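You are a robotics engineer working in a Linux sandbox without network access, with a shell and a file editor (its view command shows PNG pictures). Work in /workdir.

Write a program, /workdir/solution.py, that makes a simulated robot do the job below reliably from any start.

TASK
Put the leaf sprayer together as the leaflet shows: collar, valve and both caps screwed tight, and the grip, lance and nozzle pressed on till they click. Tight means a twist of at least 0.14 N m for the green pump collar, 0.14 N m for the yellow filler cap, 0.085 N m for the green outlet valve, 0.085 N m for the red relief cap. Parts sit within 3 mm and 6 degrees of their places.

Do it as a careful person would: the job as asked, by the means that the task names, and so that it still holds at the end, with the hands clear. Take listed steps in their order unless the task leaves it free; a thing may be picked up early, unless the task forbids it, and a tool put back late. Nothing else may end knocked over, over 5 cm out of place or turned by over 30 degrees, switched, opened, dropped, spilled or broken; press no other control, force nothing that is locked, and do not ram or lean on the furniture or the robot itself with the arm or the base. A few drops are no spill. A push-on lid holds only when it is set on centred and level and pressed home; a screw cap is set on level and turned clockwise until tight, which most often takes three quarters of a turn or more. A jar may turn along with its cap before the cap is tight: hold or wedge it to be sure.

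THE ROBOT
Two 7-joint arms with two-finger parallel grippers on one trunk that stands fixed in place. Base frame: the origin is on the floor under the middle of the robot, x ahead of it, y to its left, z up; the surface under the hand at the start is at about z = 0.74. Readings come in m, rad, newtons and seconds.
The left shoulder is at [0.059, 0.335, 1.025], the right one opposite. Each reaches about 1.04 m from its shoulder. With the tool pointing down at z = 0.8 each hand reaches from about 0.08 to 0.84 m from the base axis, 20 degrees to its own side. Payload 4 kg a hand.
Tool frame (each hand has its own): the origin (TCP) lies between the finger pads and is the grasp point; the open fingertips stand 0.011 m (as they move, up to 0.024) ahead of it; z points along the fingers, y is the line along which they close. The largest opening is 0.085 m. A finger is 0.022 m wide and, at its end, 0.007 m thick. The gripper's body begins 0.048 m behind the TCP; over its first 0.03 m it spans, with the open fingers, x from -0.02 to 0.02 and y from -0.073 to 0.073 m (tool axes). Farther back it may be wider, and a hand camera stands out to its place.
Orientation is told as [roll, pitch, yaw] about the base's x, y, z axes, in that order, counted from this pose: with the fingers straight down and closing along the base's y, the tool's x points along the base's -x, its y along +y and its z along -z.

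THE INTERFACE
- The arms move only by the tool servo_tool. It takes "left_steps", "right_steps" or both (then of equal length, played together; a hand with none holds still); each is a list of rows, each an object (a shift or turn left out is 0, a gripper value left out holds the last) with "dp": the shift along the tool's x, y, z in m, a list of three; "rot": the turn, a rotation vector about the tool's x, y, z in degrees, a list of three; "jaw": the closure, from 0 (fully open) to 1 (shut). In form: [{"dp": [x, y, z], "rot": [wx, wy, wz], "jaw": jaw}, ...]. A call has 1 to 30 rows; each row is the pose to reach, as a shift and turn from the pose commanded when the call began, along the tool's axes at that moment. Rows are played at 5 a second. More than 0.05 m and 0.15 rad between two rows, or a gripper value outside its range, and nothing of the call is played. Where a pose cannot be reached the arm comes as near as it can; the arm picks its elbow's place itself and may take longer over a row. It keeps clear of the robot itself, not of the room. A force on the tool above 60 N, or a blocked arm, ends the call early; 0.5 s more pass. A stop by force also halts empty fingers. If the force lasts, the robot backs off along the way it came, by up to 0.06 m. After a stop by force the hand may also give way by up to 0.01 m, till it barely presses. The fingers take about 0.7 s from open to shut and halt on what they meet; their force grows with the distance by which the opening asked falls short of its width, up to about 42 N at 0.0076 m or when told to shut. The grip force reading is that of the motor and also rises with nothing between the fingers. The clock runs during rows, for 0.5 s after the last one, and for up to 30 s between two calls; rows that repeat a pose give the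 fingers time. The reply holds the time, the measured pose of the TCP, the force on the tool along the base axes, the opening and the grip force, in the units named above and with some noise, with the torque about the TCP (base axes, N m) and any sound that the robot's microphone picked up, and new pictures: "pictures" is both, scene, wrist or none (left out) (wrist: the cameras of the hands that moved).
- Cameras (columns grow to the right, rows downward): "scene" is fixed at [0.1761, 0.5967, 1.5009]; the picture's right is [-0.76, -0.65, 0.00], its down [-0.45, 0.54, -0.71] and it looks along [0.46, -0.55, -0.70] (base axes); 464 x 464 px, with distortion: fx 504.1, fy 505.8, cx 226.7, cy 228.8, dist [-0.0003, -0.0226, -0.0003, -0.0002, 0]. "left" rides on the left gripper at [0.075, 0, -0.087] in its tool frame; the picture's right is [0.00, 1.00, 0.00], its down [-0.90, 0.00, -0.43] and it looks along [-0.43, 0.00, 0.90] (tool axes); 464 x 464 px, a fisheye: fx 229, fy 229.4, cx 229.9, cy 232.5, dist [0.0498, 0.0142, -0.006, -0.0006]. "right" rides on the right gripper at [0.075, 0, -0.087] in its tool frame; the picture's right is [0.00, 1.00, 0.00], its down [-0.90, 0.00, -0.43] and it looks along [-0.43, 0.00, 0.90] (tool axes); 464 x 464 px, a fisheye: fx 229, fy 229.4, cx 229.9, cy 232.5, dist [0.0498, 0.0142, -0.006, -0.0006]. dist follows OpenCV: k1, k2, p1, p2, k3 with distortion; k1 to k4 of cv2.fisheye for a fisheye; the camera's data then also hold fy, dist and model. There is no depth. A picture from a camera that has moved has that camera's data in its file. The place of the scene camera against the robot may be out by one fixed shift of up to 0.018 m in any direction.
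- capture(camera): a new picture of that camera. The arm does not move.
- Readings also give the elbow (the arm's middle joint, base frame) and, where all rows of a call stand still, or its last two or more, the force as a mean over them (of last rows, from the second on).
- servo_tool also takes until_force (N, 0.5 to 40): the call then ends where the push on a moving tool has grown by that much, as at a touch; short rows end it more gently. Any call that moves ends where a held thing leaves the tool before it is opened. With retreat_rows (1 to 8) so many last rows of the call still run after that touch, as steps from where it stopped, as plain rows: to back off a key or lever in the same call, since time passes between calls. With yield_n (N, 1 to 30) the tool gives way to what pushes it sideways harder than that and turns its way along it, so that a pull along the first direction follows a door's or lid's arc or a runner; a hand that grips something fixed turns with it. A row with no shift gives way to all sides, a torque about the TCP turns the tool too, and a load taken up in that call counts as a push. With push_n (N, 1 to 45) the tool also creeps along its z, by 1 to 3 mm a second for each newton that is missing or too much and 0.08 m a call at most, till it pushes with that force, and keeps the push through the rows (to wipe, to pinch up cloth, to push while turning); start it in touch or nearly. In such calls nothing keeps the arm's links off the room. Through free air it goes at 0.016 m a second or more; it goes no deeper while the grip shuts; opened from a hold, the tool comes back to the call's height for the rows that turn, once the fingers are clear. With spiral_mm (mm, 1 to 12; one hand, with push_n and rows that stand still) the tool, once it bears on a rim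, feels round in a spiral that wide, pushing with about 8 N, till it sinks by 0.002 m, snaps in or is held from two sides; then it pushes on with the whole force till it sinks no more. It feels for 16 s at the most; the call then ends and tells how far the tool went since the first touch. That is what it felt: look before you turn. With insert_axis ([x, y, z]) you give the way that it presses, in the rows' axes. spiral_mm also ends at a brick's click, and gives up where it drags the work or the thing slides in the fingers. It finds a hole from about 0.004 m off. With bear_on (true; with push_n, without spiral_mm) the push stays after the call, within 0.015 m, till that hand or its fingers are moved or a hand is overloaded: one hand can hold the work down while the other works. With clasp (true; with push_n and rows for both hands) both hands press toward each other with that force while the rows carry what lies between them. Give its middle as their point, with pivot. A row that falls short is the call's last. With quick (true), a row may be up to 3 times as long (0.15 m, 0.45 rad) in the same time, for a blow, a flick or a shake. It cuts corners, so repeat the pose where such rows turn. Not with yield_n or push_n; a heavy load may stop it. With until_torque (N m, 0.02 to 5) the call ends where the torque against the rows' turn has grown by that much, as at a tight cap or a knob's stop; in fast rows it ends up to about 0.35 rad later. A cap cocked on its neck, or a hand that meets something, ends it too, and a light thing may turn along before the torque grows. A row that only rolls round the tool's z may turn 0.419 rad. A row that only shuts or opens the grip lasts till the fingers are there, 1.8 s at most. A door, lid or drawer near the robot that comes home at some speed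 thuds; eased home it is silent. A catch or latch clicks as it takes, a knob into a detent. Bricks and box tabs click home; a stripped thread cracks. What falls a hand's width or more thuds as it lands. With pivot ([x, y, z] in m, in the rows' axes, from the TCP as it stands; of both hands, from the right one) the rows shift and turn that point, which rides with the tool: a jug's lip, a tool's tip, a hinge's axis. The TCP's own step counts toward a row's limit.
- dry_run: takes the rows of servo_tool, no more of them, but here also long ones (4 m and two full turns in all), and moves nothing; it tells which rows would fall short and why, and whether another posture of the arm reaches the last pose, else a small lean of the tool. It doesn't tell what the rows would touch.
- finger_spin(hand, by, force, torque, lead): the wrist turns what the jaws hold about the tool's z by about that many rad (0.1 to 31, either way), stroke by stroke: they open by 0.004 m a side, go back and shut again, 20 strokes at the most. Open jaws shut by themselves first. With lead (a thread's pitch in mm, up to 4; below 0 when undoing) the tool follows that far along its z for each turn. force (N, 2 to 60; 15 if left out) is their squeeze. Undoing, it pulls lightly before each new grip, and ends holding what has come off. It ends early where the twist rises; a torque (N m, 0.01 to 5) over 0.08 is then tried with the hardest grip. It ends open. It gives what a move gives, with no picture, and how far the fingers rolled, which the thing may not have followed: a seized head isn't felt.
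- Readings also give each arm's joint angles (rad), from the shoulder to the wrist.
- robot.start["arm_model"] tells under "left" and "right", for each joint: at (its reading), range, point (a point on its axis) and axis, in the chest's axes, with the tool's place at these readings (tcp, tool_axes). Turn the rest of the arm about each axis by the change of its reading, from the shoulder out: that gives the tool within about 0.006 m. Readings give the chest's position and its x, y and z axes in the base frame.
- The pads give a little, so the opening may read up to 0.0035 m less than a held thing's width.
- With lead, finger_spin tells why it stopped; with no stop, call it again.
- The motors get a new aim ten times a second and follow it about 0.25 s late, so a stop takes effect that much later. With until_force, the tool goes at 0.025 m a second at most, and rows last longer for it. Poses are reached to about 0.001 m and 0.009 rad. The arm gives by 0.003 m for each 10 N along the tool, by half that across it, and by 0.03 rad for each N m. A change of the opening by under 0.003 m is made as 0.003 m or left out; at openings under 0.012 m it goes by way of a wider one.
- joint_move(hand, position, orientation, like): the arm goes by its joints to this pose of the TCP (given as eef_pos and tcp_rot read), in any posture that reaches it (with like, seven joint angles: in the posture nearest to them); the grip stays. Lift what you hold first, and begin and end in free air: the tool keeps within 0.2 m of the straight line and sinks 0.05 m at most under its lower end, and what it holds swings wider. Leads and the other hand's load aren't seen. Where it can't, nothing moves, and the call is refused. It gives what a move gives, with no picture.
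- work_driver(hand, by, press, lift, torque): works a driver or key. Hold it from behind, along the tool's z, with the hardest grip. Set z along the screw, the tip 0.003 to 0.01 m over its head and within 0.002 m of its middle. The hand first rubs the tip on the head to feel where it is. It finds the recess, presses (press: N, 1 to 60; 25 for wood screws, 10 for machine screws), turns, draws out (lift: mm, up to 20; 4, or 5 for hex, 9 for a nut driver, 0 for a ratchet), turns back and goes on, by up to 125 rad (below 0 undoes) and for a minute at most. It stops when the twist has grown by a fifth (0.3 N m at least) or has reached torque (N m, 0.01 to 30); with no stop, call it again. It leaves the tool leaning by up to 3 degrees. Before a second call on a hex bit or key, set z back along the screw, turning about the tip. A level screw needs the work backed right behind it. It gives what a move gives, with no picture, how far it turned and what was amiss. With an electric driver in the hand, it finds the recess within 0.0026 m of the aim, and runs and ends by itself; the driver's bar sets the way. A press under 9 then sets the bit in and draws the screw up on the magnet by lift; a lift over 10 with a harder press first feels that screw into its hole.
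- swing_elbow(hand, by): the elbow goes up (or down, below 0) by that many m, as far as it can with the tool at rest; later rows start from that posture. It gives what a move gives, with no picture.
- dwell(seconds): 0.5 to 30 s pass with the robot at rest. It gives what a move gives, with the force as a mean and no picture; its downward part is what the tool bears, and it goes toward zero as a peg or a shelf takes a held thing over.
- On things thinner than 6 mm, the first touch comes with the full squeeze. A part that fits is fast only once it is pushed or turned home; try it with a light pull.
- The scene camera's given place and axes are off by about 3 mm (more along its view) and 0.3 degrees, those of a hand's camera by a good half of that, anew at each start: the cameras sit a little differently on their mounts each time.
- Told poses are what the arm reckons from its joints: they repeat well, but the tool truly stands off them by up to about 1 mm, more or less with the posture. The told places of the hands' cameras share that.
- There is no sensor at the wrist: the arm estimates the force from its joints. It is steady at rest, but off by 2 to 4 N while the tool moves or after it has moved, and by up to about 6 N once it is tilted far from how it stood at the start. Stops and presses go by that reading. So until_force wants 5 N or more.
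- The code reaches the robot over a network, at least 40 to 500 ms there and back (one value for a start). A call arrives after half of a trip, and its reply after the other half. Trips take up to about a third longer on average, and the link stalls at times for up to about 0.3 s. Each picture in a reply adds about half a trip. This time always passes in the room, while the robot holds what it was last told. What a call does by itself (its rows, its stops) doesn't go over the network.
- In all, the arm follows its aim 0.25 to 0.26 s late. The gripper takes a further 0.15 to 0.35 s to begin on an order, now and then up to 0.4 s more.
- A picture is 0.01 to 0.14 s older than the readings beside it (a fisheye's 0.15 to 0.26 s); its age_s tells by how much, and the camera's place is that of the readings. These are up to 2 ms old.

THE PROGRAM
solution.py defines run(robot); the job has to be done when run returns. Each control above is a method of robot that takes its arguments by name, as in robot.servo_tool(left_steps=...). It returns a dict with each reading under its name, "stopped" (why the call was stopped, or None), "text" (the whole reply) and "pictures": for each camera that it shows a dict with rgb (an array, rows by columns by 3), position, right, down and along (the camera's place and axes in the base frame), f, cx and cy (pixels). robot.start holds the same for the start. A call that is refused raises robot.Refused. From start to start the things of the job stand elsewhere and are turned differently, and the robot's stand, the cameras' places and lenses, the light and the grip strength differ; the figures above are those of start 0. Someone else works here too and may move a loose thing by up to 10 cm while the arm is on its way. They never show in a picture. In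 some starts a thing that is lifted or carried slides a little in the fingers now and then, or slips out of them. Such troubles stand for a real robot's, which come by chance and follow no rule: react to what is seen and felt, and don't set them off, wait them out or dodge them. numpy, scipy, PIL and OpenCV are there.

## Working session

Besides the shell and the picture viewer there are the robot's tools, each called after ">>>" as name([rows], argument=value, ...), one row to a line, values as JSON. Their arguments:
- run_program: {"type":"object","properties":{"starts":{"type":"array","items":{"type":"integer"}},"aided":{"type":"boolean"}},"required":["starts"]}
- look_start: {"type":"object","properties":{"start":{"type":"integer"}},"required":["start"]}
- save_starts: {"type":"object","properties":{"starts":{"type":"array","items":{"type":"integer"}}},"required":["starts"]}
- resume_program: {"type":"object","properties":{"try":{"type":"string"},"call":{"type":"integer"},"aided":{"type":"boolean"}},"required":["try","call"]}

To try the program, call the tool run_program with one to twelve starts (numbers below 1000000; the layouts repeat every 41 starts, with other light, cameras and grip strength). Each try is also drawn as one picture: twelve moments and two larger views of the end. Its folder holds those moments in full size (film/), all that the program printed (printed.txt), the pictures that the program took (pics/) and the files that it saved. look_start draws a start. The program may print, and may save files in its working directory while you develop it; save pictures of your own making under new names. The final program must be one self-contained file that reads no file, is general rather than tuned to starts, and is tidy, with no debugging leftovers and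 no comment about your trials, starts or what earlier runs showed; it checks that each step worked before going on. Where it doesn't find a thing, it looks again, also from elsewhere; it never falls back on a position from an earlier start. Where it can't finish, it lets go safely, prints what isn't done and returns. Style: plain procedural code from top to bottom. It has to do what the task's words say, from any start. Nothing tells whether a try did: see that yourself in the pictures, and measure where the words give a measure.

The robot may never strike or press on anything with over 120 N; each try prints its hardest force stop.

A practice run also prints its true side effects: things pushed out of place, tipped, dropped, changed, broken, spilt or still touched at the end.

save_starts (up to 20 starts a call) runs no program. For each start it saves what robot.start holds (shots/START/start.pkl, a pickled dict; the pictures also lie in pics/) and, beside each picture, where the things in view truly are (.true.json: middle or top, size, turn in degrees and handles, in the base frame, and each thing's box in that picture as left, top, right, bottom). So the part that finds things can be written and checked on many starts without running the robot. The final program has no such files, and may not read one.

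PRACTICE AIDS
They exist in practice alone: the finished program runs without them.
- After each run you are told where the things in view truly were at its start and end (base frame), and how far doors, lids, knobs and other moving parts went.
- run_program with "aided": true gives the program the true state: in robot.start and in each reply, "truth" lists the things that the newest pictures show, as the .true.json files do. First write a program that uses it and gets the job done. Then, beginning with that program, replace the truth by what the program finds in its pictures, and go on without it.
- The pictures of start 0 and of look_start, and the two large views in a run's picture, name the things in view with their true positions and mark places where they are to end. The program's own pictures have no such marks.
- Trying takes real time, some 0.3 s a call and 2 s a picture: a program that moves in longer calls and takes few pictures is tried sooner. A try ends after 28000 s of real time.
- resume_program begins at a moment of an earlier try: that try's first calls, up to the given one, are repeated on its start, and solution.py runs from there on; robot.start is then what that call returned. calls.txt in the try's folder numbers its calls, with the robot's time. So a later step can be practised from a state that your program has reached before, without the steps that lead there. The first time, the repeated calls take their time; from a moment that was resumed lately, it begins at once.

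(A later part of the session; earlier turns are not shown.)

>>> run_program(starts=[6,19], aided=true)

```text
start 6: the program ran to its end; ended at 117 s after 52 calls; force stops 0; side effects: spray barrel is still touched; picture: runs/017_start6/film.png
truly, at the start (base frame, m): pump seal middle [0.468, 0.112, 0.753], turned -15.0 degrees; pump barrel middle [0.67, 0.13, 0.797], turned -90.0 degrees; valve ball middle [0.534, 0.159, 0.758], turned 82.0 degrees; pump plunger middle [0.67, 0.21, 0.803], turned -90.0 degrees; filler strainer middle [0.711, -0.316, 0.775], turned -117.0 degrees; dip tube middle [0.71, -0.4, 0.802], turned -90.0 degrees; nozzle filter middle [0.437, -0.275, 0.749], turned -152.0 degrees; relief poppet middle [0.461, 0.308, 0.763], turned 98.0 degrees; green pump collar middle [0.615, 0.305, 0.765], turned -21.0 degrees; black pump grip middle [0.584, 0.22, 0.763], turned 31.0 degrees; yellow filler cap middle [0.631, -0.496, 0.754], turned 108.0 degrees; green outlet valve middle [0.428, -0.404, 0.753], turned -43.0 degrees; brass lance middle [0.68, 0.29, 0.793], turned -90.0 degrees; orange nozzle middle [0.627, -0.401, 0.759], turned 78.0 degrees; red relief cap middle [0.488, -0.406, 0.763], turned -62.0 degrees; sprayer tank middle [0.61, -0.075, 0.81], turned -90.0 degrees
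truly, at the end (base frame, m): pump seal middle [0.61, 0.008, 0.868], turned -78.0 degrees; pump barrel middle [0.482, 0.561, 0.938], turned -148.0 degrees; valve ball middle [0.534, 0.159, 0.758], turned 82.0 degrees; pump plunger middle [0.67, 0.21, 0.803], turned -90.0 degrees; filler strainer middle [0.711, -0.316, 0.775], turned -117.0 degrees; dip tube middle [0.71, -0.4, 0.802], turned -90.0 degrees; nozzle filter middle [0.437, -0.275, 0.749], turned -152.0 degrees; relief poppet middle [0.461, 0.308, 0.763], turned 98.0 degrees; green pump collar middle [0.615, 0.305, 0.765], turned -21.0 degrees; black pump grip middle [0.584, 0.22, 0.763], turned 31.0 degrees; yellow filler cap middle [0.631, -0.496, 0.754], turned 108.0 degrees; green outlet valve middle [0.428, -0.404, 0.753], turned -43.0 degrees; brass lance middle [0.68, 0.29, 0.793], turned -90.0 degrees; orange nozzle middle [0.627, -0.401, 0.759], turned 78.0 degrees; red relief cap middle [0.488, -0.406, 0.763], turned -62.0 degrees; muslin middle [0.547, -0.643, 0.757], its own corners [[0.653, -0.579, 0.741], [0.612, -0.685, 0.741], [0.574, -0.785, 0.761], [0.4, -0.572, 0.741]], 38% lying open
Trying again: the barrel cannot be set down in this grasp
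Giving up: the barrel has slipped
Not done: barrel, ball, plunger, collar, grip, poppet, strainer, red cap, yellow cap, dip tube, valve, lance, filter, nozzle

start 19: the program ran to its end; ended at 647 s after 347 calls; force stops 0; side effects: none; picture: runs/017_start19/film.png
truly, at the start (base frame, m): pump seal middle [0.448, 0.053, 0.75], turned 73.0 degrees; pump barrel middle [0.657, 0.399, 0.758], turned -12.0 degrees; valve ball middle [0.442, 0.172, 0.749], turned 92.0 degrees; pump plunger middle [0.67, 0.21, 0.803], turned -90.0 degrees; filler strainer middle [0.689, -0.505, 0.762], turned -4.0 degrees; dip tube middle [0.71, -0.4, 0.802], turned -90.0 degrees; nozzle filter middle [0.366, -0.22, 0.749], turned 107.0 degrees; relief poppet middle [0.466, 0.234, 0.763], turned 111.0 degrees; green pump collar middle [0.608, 0.214, 0.765], turned 115.0 degrees; black pump grip middle [0.738, 0.196, 0.763], turned -78.0 degrees; yellow filler cap middle [0.607, -0.472, 0.759], turned 70.0 degrees; green outlet valve middle [0.487, -0.224, 0.762], turned -156.0 degrees; brass lance middle [0.68, 0.29, 0.793], turned -90.0 degrees; orange nozzle middle [0.578, -0.26, 0.766], turned -90.0 degrees; red relief cap middle [0.55, -0.332, 0.763], turned -76.0 degrees; sprayer tank middle [0.61, -0.075, 0.81], turned -90.0 degrees
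truly, at the end (base frame, m): filler strainer middle [0.61, -0.106, 0.845], turned 166.0 degrees; dip tube middle [0.71, -0.4, 0.802], turned -90.0 degrees; nozzle filter middle [0.333, -0.211, 0.747], turned 88.0 degrees; relief poppet middle [0.582, -0.17, 0.856], turned -111.0 degrees; green pump collar middle [0.514, -0.174, 0.876], turned -135.0 degrees; black pump grip middle [0.515, -0.174, 0.918], turned 43.0 degrees; yellow filler cap middle [0.61, -0.106, 0.863], turned -128.0 degrees; green outlet valve middle [0.37, -0.211, 0.753], turned 151.0 degrees; brass lance middle [0.68, 0.29, 0.793], turned -90.0 degrees; orange nozzle middle [0.506, -0.265, 0.766], turned -37.0 degrees; red relief cap middle [0.582, -0.17, 0.865], turned -27.0 degrees; muslin middle [0.546, -0.644, 0.757], its own corners [[0.653, -0.58, 0.741], [0.612, -0.685, 0.741], [0.573, -0.785, 0.761], [0.399, -0.572, 0.741]], 38% lying open
Trying again: the yellow cap lies otherwise than it seemed
Trying again: the yellow cap lies otherwise than it seemed
Trying again: the tank is not where it was
Trying again: the tank is not where it was
Trying again: the tank is not where it was
Trying again: the tank is not where it was
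Not done: yellow cap, dip tube, valve, lance, filter, nozzle
```

```bash
cd /workdir && sed -n '/MOUNT seal/,$p' runs/017_start6/log.txt | cut -c1-250; grep -E 'calibrate|missing|track' runs/017_start6/log.txt | head -12
```

```text
  47.4 === MOUNT seal call 30
  47.4 plan_move left slant 0 lean 0 w 24 cpu 0.9
  47.4 > take seal
  79.5  #31 servo l 6  p [-139.   144.8   71.7] sl 0 yaw -78.2 F [-0.5  1.  -3.6] Tz 0.08 w 24.0 q [ 0.7  0.4  0.8 -0.4]  
  79.5  picture 17
  79.5  look_closely True sup 0.93 err [-0.1  0.8 -0.4] tilt 0/0 cpu 0.2
  83.0  #33 servo l 12 {'until_force': 7} p [-136.8  145.4   26.4] sl 0 yaw -71.4 F [-1.1  1.2  1.1] Tz 0.13 w 24.0 q [ 0.8  0.4  0.7 -0.5]  
  84.4  #34 servo l 1  p [-135.9  144.7   26.5] sl 0 yaw -71.4 F [ 0.1  0.8 -0.1] Tz 0.03 w 7.6 q [ 0.8  0.4  0.7 -0.5]  
  85.8  #35 servo l 4  p [-136.4  145.    61.4] sl 0 yaw -71.4 F [ 0.1  0.6 -3. ] Tz -0.09 w 7.6 q [ 0.7  0.4  0.8 -0.5]  
  85.8 > insert left seal
  89.7  #36 servo l 15  p [-12.5  46.1 164.4] sl 0 yaw -134.7 F [ 0.4 -0.8 -0.3] Tz 0.09 w 7.6 q [0.9 0.2 1.4 0.3]  
  89.7  picture 18
  89.7  look_in_hand True sup 0.85 moved [-0.3 -0.1  0. ] [ 0.1 -0.6 -0.4] err [-0.4  1.1 -1.9] tilt 0/0 | before err [-0.1  0.7 -1.9] tilt 0/0
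  89.7  track_tank True sup 0.86 at [609.7 -49.2 748.5] 0.1 err [-0.3  0.3 -0.1] 0.1 cpu 0.0
  92.6  #38 servo l 10 {'until_force': 7} p [-11.5  45.8 146.4] sl 1 yaw -134.6 F [-1.9 -0.5  1.4] Tz 0.00 w 7.6 q [0.9 0.2 1.3 0.3]  STOP stopped in row 10 (left hand): the force on the tool changed by as much as was asked; the commanded pose now li
  92.6  lower z 119.9 cpu 0.0
  93.9 #39 servo l 1  p [-11.5  45.8 146.3] sl 1 yaw -134.6 F [-1.4 -0.5  0.9] Tz -0.02 w 15.9 q [0.9 0.2 1.3 0.3]  
  95.3 #40 servo l 4  p [-12.2  45.8 191.5] sl 1 yaw -134.6 F [ 0.6  2.6 -3.2] Tz -0.13 w 15.9 q [0.9 0.2 1.4 0.3]  
  95.3 picture 19
  95.3 track_tank True sup 0.91 at [610.  -49.3 748.3] 0.1 err [-0.   0.2 -0.3] 0.1 cpu 0.0
  95.3 look_at_seat (array([ -0.2,  58.1, 114. ]), np.float64(0.8), np.float64(-180.0)) sup 0.89 TRUE seat [  0.   -0.5 115.4] tilt 0 yaw -78 cpu 0.0
  95.3 === MOUNT barrel call 41
  95.3 plan_move left slant 0 lean 0 w 58 cpu 0.4
  95.3 > take barrel
  97.8  #42 servo l 6  p [ 60.4 180.8 154.6] sl 0 yaw -121.2 F [-0.7 -2.1 -1.8] Tz 0.05 w 58.0 q [0.9 0.2 1.4 0.3]  
  97.8  picture 20
  97.8  look_closely True sup 0.51 err [ 0.3  0.5 -0.5] tilt 0/0 cpu 0.2
 101.0  #44 servo l 11 {'until_force': 7} p [ 60.7 179.4 110.7] sl 0 yaw -122.6 F [-1.7  1.4 -1.1] Tz 0.10 w 58.0 q [1.  0.2 1.3 0.3]  
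 102.9  #45 servo l 1  p [ 60.6 179.2 110.7] sl 0 yaw -122.6 F [-1.7  1.3 -0.9] Tz 0.09 w 42.0 q [1.  0.2 1.3 0.3]  
 104.3  #46 servo l 4  p [ 61.4 179.7 145.6] sl 0 yaw -122.6 F [-1.   1.  -2.1] Tz -0.04 w 42.0 q [0.9 0.2 1.3 0.3]  
 104.3 > insert left barrel
 106.9  #47 servo l 9  p [ -0.2  58.1 249.8] sl 0 yaw -134.9 F [ 0.6  1.1 -2.6] Tz -0.06 w 42.0 q [0.9 0.2 1.6 0.3]  
 106.9  picture 21
 106.9  look_in_hand True sup 0.45 moved [  9.1  -0.3 -13.5] [ 0.2  0.3 -0. ] err [ 7.6 -6.5 13.2] tilt 0/0 | before err [ 0.7 -0.2 -0.3] tilt 0/0
 106.9  TROUBLE in insert the barrel cannot be set down in this grasp
 106.9 > recover
 106.9  > set_down left
 110.7   #49 servo l 13  p [-207.8  -41.1  106.1] sl 0 yaw 165.2 F [-0.1  1.  -1.5] Tz 0.05 w 42.0 q [ 0.7 -0.1  1.   0.9]  
 110.7   picture 22
 110.7   look_in_hand False sup 0.33 moved [ 0. -0. -0.] [0. 0. 0.] err [-1.7 -9.6 13.4] tilt 0/0 | before err [-1.7 -9.6 13.4] tilt 0/0
 110.7   TROUBLE in set_down the barrel has slipped
 110.7  TROUBLE in recover the barrel has slipped
 110.7 > park left
 116.3  #51 servo l 23  p [-128.   609.3  251.5] sl 0 yaw 179.7 F [-1.   1.4 -1.7] Tz 0.01 w 42.0 q [0.4 0.1 1.3 2.1]  
 116.3 > park right
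 117.3  #52 servo r 2  p [-130.  -510.5  251.2] sl 0 yaw -160.0 F [-0.7 -0.7  0.9] Tz -0.01 w 85.3 q [ 0.5  0.7  1.3 -0.4]  
 117.3 END real 274 cpu 37
   6.7  track_tank True sup 0.96 at [609.5 -48.8 746.2] -0.0 err [-0.5  0.7 -2.4] -0.0 cpu 0.0
  10.4  track_tank True sup 0.91 at [610.1 -50.2 746.2] 0.1 err [ 0.1 -0.7 -2.4] 0.1 cpu 0.0
  14.1  track_tank True sup 0.86 at [608.4 -50.  746.1] 0.1 err [-1.6 -0.5 -2.5] 0.1 cpu 0.0
  14.1  calibrate [-0.9  1.2 -1.9] [ 0.4 -0.1  0.1] white [236.9 227.9 210. ] cpu 0.4
  31.1  track_tank True sup 0.92 at [610.  -46.9 745.6] 0.1 err [ 0.   2.6 -3. ] 0.1 cpu 0.0
  34.8  track_tank True sup 0.88 at [608.3 -49.  745.6] 0.1 err [-1.7  0.5 -3. ] 0.1 cpu 0.0
  37.7  track_tank True sup 0.97 at [609.6 -50.8 745.4] 0.1 err [-0.4 -1.3 -3.2] 0.1 cpu 0.0
  37.7  calibrate [-0.1 -0.2 -3.3] [ 0.6 -0.2  0. ] white [235.1 231.8 217. ] cpu 0.4
  47.4  search_parts missing [] cpu 32.1
  89.7  track_tank True sup 0.86 at [609.7 -49.2 748.5] 0.1 err [-0.3  0.3 -0.1] 0.1 cpu 0.0
  95.3 track_tank True sup 0.91 at [610.  -49.3 748.3] 0.1 err [-0.   0.2 -0.3] 0.1 cpu 0.0
```

```bash
cd /workdir && grep -vE '^ *[0-9.]+ +(picture|> )' runs/017_start19/log.txt | sed -n '/MOUNT barrel/,/MOUNT poppet/p' | sed 's/stopped in row/row/; s/the force on the tool changed.*/FORCE/; s/np.float64//g; s/ cpu 0\.[0-9]//' | cut -c1-210
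```

```text
 119.7 === MOUNT barrel call 50
 119.7 plan_move left slant 30 lean 56 w 58 cpu 2.0
 126.7   #51 servo r 18  p [-128.  -511.3  252.1] sl 0 yaw -159.8 F [0.4 1.4 0. ] Tz -0.19 w 15.5 q [ 0.4  0.3  1.3 -0.6]  
 129.4  #52 servo l 10  p [ 57.6 528.2  63.2] sl 30 yaw 169.6 F [-0.6 -0.5  0. ] Tz -0.03 w 58.3 q [ 1.3 -0.6  1.6  2.1]  
 129.4  look_closely True sup 0.53 err [-0.3 -0.8 -2.9] tilt 85/85
 132.8  #54 servo l 11 {'until_force': 7} p [ 54.2 505.4  24.7] sl 29 yaw 170.1 F [-0.3 -0.2 -0.7] Tz 0.05 w 58.3 q [ 1.3 -0.6  1.5  2. ]  
 134.6  #55 servo l 1  p [ 54.1 505.5  24.6] sl 29 yaw 170.1 F [-0.5 -0.1 -0.7] Tz 0.04 w 42.1 q [ 1.3 -0.6  1.5  2. ]  
 136.1  #56 servo l 4  p [ 54.4 505.6  59.7] sl 29 yaw 170.1 F [-0.9 -1.1 -1.7] Tz -0.10 w 42.1 q [ 1.3 -0.6  1.5  2. ]  
 142.4  #57 servo l 25  p [ -6.8  46.3 246.5] sl 56 yaw 149.3 F [ 0.1 -0.7  1.8] Tz 0.11 w 42.1 q [ 1.1 -0.   1.8  1.2]  
 142.4  look_in_hand True sup 0.69 moved [-0.3 -0.  -0.2] [ 0.  -0.1 -0.8] err [ 1.4  2.6 -1.3] tilt 1/1 | before err [ 0.8  2.9 -1.7] tilt 0/1
 142.4  track_tank True sup 0.78 at [610.3 -50.2 748.2] -0.2 err [ 0.3 -0.7 -0.4] -0.2
 148.8  #59 servo l 27 {'until_force': 7} p [ -6.9  47.2 144.4] sl 56 yaw 149.4 F [0.  1.4 6.7] Tz 0.28 w 42.1 q [ 1.2 -0.   1.7  1.1]  
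 148.8  lower z 36.3
 150.6 #60 servo l 1  p [ -6.8  47.3 144.2] sl 56 yaw 149.2 F [0.8 1.  2.7] Tz 0.23 w 50.8 q [ 1.2 -0.   1.7  1.1]  
 152.0 #61 servo l 4  p [-26.2  14.7 165.9] sl 56 yaw 149.2 F [-0.5  0.   3.2] Tz 0.06 w 50.8 q [ 1.3 -0.   1.8  1.1]  
 152.0 track_tank True sup 0.62 at [609.9 -51.  749.1] 0.4 err [-0.1 -0.5  0.5] 0.4
 152.0 look_at_seat (array([ 0.4, 58. , 34.3]), (0.3), (180.0)) sup 0.40 TRUE seat [-1.  -0.5 35.4] tilt 0 yaw -57
 152.0 === MOUNT ball call 62
 152.0 plan_move left slant 0 lean 0 w 35
 157.5  #63 servo l 18  p [-167.9  222.    66. ] sl 0 yaw 105.0 F [-0.3  0.6  0.8] Tz -0.06 w 34.9 q [ 0.6 -0.5  0.7  2.1]  
 157.5  look_closely True sup 0.78 err [-0.9 -0.2  0.4] tilt 0/0
 160.7  #65 servo l 11 {'until_force': 7} p [-167.1  224.    21. ] sl 0 yaw 105.0 F [ 1.6 -0.6  0.9] Tz 0.08 w 34.9 q [ 0.7 -0.4  0.6  2. ]  
 162.2  #66 servo l 1  p [-167.3  224.1   21. ] sl 0 yaw 105.0 F [ 1.4 -0.6  1.1] Tz 0.08 w 18.7 q [ 0.7 -0.4  0.6  2. ]  
 163.7  #67 servo l 4  p [-167.4  223.9   56.2] sl 0 yaw 105.0 F [ 1.7 -0.3 -0.1] Tz -0.08 w 18.7 q [ 0.7 -0.5  0.7  2. ]  
 167.0  #68 servo l 12  p [  1.   58.1 177.6] sl 0 yaw 105.5 F [0.4 0.2 0.5] Tz -0.05 w 18.7 q [ 0.9 -0.5  1.4  2.1]  
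 167.0  look_in_hand True sup 0.61 moved [ 1.  -0.2  0.2] [0. 0. 0.] err [-1.4 -0.3  0.1] tilt 0/0 | before err [-0.5  0.2  0.3] tilt 0/0
 167.0  track_tank True sup 0.76 at [608.6 -51.1 748.3] 0.0 err [-1.4 -0.6 -0.3] 0.0
 169.7  #70 servo l 8 {'until_force': 7} p [  1.   58.5 160. ] sl 0 yaw 105.5 F [-1.2  0.6  0.6] Tz 0.05 w 18.7 q [ 1.  -0.5  1.4  2.1]  
 169.7  lower z 130.0
 170.8 #71 servo l 1  p [  1.   58.5 160.2] sl 0 yaw 105.5 F [-1.1  0.6  0.6] Tz 0.05 w 27.4 q [ 1.  -0.5  1.4  2.1] HEARD thud 
 172.3 #72 servo l 4  p [  0.8  58.4 205.4] sl 0 yaw 105.5 F [ 0.8 -1.2  1.3] Tz -0.02 w 27.4 q [ 0.9 -0.5  1.5  2.2]  
 172.3 track_tank True sup 0.77 at [608.7 -51.4 748.1] 0.3 err [-1.3 -0.9 -0.5] 0.3
 172.3 === MOUNT plunger call 73
 172.3 plan_move left slant 0 lean 0 w 24
 175.2  #74 servo l 7  p [ 62.3 260.3 159.3] sl 0 yaw 122.3 F [-0.2 -0.5  0.6] Tz -0.04 w 24.5 q [ 0.9 -0.5  1.3  2.2]  
 175.2  look_closely True sup 0.42 err [-0.  -0.7  0.1] tilt 0/0
 178.4  #76 servo l 10 {'until_force': 7} p [ 62.4 260.7 114. ] sl 0 yaw 125.1 F [0.  0.7 1.3] Tz 0.08 w 24.5 q [ 0.9 -0.5  1.2  2.1]  
 179.9  #77 servo l 1  p [ 62.6 260.7 114.8] sl 0 yaw 125.1 F [-0.   0.9  1.5] Tz 0.07 w 7.9 q [ 0.9 -0.5  1.2  2.1]  
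 181.4  #78 servo l 4  p [ 62.5 260.3 150.1] sl 0 yaw 125.1 F [ 1.1 -0.3 -0.5] Tz -0.07 w 7.9 q [ 0.9 -0.5  1.3  2.1]  
 184.4  #79 servo l 11  p [ -0.4  57.4 261.5] sl 0 yaw 105.2 F [-1.1  0.6  0. ] Tz 0.09 w 7.9 q [ 0.9 -0.5  1.7  2.2]  
 184.4  look_in_hand True sup 0.76 moved [-0.2 -0.1 -0. ] [-0.2  0.3  0. ] err [-0.8  0.  -1.4] tilt 0/0 | before err [-0.8  0.  -1.4] tilt 0/0
 184.4  track_tank True sup 0.77 at [608.5 -51.4 747.9] 0.4 err [-1.5 -0.9 -0.7] 0.4
 190.3  #81 servo l 24 {'until_force': 7} p [  0.3  58.  172.1] sl 0 yaw 105.2 F [ 1.6 -0.3  4.2] Tz 0.22 w 7.9 q [ 0.9 -0.5  1.4  2.1]  
 190.3  lower z 57.7
 191.6 #82 servo l 1  p [ -0.2  58.7 171. ] sl 0 yaw 105.2 F [ 1.2 -0.3  1.4] Tz 0.20 w 15.5 q [ 0.9 -0.5  1.4  2.1]  
 193.0 #83 servo l 4  p [ -1.   58.4 215.4] sl 0 yaw 105.2 F [ 1.5 -1.3  0.4] Tz -0.02 w 15.5 q [ 0.9 -0.5  1.5  2.2]  
 193.0 track_tank True sup 0.72 at [609.  -51.4 748.1] 0.2 err [-1.  -0.9 -0.5] 0.2
 197.0 #85 servo l 14  p [ -2.8  75.9 215.2] sl 0 yaw -170.0 F [ 0.9 -1.3  1.4] Tz -0.08 w 15.5 q [ 0.9 -0.2  1.5  0.8]  
 197.0 look_at_rod True sup 0.41 top [ -8.1  55.9 166.7] err [-2.1 -1.4 -0.5] tilt 5/2
 197.0 === MOUNT collar call 86
 197.0 plan_move left slant 0 lean 0 w 70
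 200.5  #87 servo l 8  p [ -1.1 263.8  81.5] sl 0 yaw -146.2 F [ 1.2 -1.3 -0.2] Tz 0.01 w 70.6 q [ 0.8 -0.1  1.   0.7]  
 200.5  look_closely True sup 0.62 err [-0.3 -0.2  0.1] tilt 0/0
 203.8  #89 servo l 11 {'until_force': 7} p [  0.3 265.7  36.5] sl 0 yaw -146.2 F [ 1.5 -0.9  1.2] Tz -0.05 w 70.6 q [ 0.9 -0.1  0.9  0.7]  
 205.8  #90 servo l 1  p [  0.3 265.6  36.5] sl 0 yaw -146.6 F [ 1.  -1.1  1.8] Tz -0.08 w 53.3 q [ 0.9 -0.1  0.9  0.7]  
 207.3  #91 servo l 4  p [ -0.3 265.2  71.3] sl 0 yaw -146.6 F [ 0.6 -0.4 -1.7] Tz -0.28 w 53.3 q [ 0.8 -0.1  0.9  0.7]  
 210.8  #92 servo l 12  p [  0.9  58.  219.4] sl 0 yaw -149.8 F [ 1.2 -1.   0.9] Tz 0.01 w 53.3 q [ 0.9 -0.2  1.5  0.5]  
 210.8  look_in_hand True sup 0.61 moved [-0.1  0.   0.2] [0.  0.1 0. ] err [-0.5 -0.3 -1.5] tilt 0/0 | before err [-0.4 -0.4 -1.3] tilt 0/0
 210.8  track_tank True sup 0.78 at [609.2 -51.2 748.1] 0.1 err [-0.8 -0.7 -0.5] 0.1
 217.3  #94 servo l 27 {'until_force': 7} p [  0.7  57.9 147.4] sl 0 yaw -149.8 F [ 2.3 -0.5  3. ] Tz 0.19 w 53.3 q [ 0.9 -0.2  1.3  0.4]  
 217.3  lower z 110.9
 218.7 #95 servo l 1  p [  0.7  58.1 145.8] sl 0 yaw -149.8 F [ 1.9 -0.7  2.1] Tz 0.14 w 61.2 q [ 0.9 -0.2  1.3  0.4]  
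 220.1 #96 servo l 4  p [  0.3  57.2 191. ] sl 0 yaw -149.9 F [-0.8 -0.3 -0.1] Tz 0.00 w 61.2 q [ 0.9 -0.2  1.4  0.5]  
 220.1 track_tank True sup 0.84 at [610.  -51.3 748.1] -0.2 err [ 0.  -0.8 -0.5] -0.2
 220.1 look_at_seat (array([  0.3,  58. , 110.7]), (0.3), (179.9)) sup 0.85 TRUE seat [  0.   -0.5 110.9] tilt 0 yaw 111
 220.1  plan_stroke left lean 0 yaw 490 span 320
 226.5  #98 servo l 23  p [  0.   57.9 188.2] sl 0 yaw 7.0 F [1.6 0.2 0.1] Tz 0.03 w 61.2 q [ 0.9  0.4  1.4 -2.1]  
 228.4  #99 servo l 6  p [  0.   57.7 186.7] sl 0 yaw 40.0 F [-0.3 -0.9  0.9] Tz -0.02 w 61.2 q [ 0.9  0.5  1.5 -2.6]  
 228.4  track_tank True sup 0.83 at [609.4 -50.3 748.3] -0.3 err [-0.6  0.2 -0.3] -0.3
 232.2  #101 servo l 10 {'until_force': 7} p [  0.6  58.3 146.9] sl 0 yaw 39.9 F [ 1.1 -0.6  1.1] Tz -0.11 w 61.2 q [ 0.9  0.5  1.4 -2.6]  
 233.9   #102 servo l 1  p [  1.   58.5 147.3] sl 0 yaw 39.8 F [ 0.9 -0.5  1.2] Tz -0.19 w 54.0 q [ 0.9  0.5  1.4 -2.6]  
 235.6   #103 servo l 5  p [  1.   58.5 147.3] sl 0 yaw 39.8 F [ 0.6  0.5 16.3] Tz -0.16 w 54.0 q [ 0.9  0.5  1.4 -2.6]  
 236.8   #104 servo l 26 {'until_torque': 0.22000000000000003} p [  1.1  58.5 147.3] sl 0 yaw 32.8 F [ 1.2 -0.3  2.4] Tz 0.03 w 54.0 q [ 0.9  0.5  1.4 -2.5]  STOP row 3 (left hand): the torque grew by the amoun
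 237.9   #105 servo l 2  p [  1.   58.6 147.1] sl 0 yaw 28.7 F [ 0.9 -0.7 15.3] Tz 0.16 w 54.0 q [ 0.9  0.4  1.3 -2.4]  
 239.4   #106 servo l 4  p [  0.8  58.6 147.2] sl 0 yaw 28.7 F [ 2.1 -0.3  2.1] Tz 0.10 w 54.0 q [ 0.9  0.4  1.4 -2.4]  
 241.4   #107 servo l 1  p [ -0.   58.2 146.9] sl 0 yaw 28.7 F [ 1.6 -0.6  0.5] Tz 0.04 w 62.6 q [ 0.9  0.4  1.3 -2.4]  
 241.4  TRUE seat [  0.   -0.5 110.9] tilt 0 yaw 100
 243.1  #109 servo l 3  p [ -0.6  58.  187.3] sl 0 yaw 28.7 F [ 0.1 -0.6 -0.1] Tz -0.20 w 62.6 q [ 0.9  0.4  1.4 -2.4]  
 243.1 === MOUNT grip call 109
 243.1 plan_move left slant 0 lean 0 w 56
 246.8  #110 servo l 13  p [127.4 245.7  81.3] sl 0 yaw 13.6 F [ 0.2 -0.5  0.6] Tz 0.04 w 55.4 q [ 1.1  0.4  1.4 -1.9]  
 246.8  look_closely True sup 0.71 err [ 0.2 -1.   0.1] tilt 0/0
 250.0  #112 servo l 10 {'until_force': 7} p [127.8 245.1  36.6] sl 0 yaw 15.0 F [ 1.4 -0.6  1.2] Tz 0.01 w 55.4 q [ 1.2  0.4  1.3 -1.9]  
 251.7  #113 servo l 1  p [127.9 245.   37.3] sl 0 yaw 15.0 F [ 1.3 -0.7  1. ] Tz 0.04 w 40.0 q [ 1.2  0.4  1.3 -1.9]  
 253.2  #114 servo l 4  p [127.9 246.2  71.8] sl 0 yaw 15.0 F [0.8 0.  0.3] Tz -0.05 w 40.0 q [ 1.2  0.4  1.4 -1.9]  
 256.7 #115 servo l 13  p [ -0.1  57.2 219.7] sl 0 yaw -30.2 F [0.7 0.5 0.5] Tz -0.01 w 40.0 q [ 0.9  0.3  1.5 -1.5]  
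 256.7 look_in_hand True sup 0.60 moved [0.8 0.4 0.2] [ 0.   0.1 -0. ] err [-0.6 -0.6 -0.4] tilt 0/1 | before err [-1.3 -1.1 -0.1] tilt 0/1
 256.7 track_tank True sup 0.78 at [609.5 -50.8 748.1] -0.4 err [-0.5 -0.3 -0.5] -0.4
 260.7 #117 servo l 14 {'until_force': 7} p [ -0.4  57.2 193.4] sl 0 yaw -30.2 F [ 0.4 -1.2  1.4] Tz 0.07 w 40.0 q [ 0.9  0.3  1.4 -1.5]  STOP row 14 (left hand): FORCE
 260.7 lower z 156.5
 260.7 TRUE seat [  1.    0.5 155.9] tilt 1 yaw -124
 262.9  #119 servo l 6  p [ -1.   57.3 192.5] sl 0 yaw -30.2 F [ 1.1 -2.  14.7] Tz 0.07 w 40.0 q [ 0.9  0.3  1.4 -1.5]  
 264.6  #120 servo l 5  p [ -2.1  57.2 191.4] sl 0 yaw -30.2 F [ 0.9 -0.4 23.4] Tz -0.03 w 40.0 q [ 0.9  0.3  1.4 -1.5] HEARD snap 
 266.3  #121 servo l 5  p [ -2.4  57.  191.2] sl 0 yaw -30.3 F [ 2.2 -0.9 32.7] Tz 0.02 w 40.0 q [ 0.9  0.3  1.4 -1.5]  
 268.1  #122 servo l 6  p [ -1.   56.7 191.9] sl 0 yaw -30.4 F [-2.1 -0.4  3.5] Tz -0.10 w 40.0 q [ 0.9  0.3  1.4 -1.5]  
 268.1 press False
 268.1 TRUE seat [  0.    0.5 154.9] tilt 1 yaw -124
 269.7 #124 servo l 1  p [ -0.   57.4 190.8] sl 0 yaw -30.4 F [-0.9 -0.1  2. ] Tz -0.03 w 48.2 q [ 0.9  0.3  1.4 -1.5]  
 271.2 #125 servo l 4  p [ -0.6  56.8 235.6] sl 0 yaw -30.4 F [ 2.5 -0.8  1.1] Tz -0.05 w 48.2 q [ 0.9  0.3  1.6 -1.5]  
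 271.2 track_tank True sup 0.75 at [609.5 -51.  747.8] -0.3 err [-0.5 -0.5 -0.8] -0.3
 271.2 look_at_seat (array([ -0.4,  57.9, 155.1]), (0.8), (-180.0)) sup 0.62 TRUE seat [ -1.   -0.5 154.9] tilt 1 yaw -125
 271.2 === MOUNT poppet call 126
```

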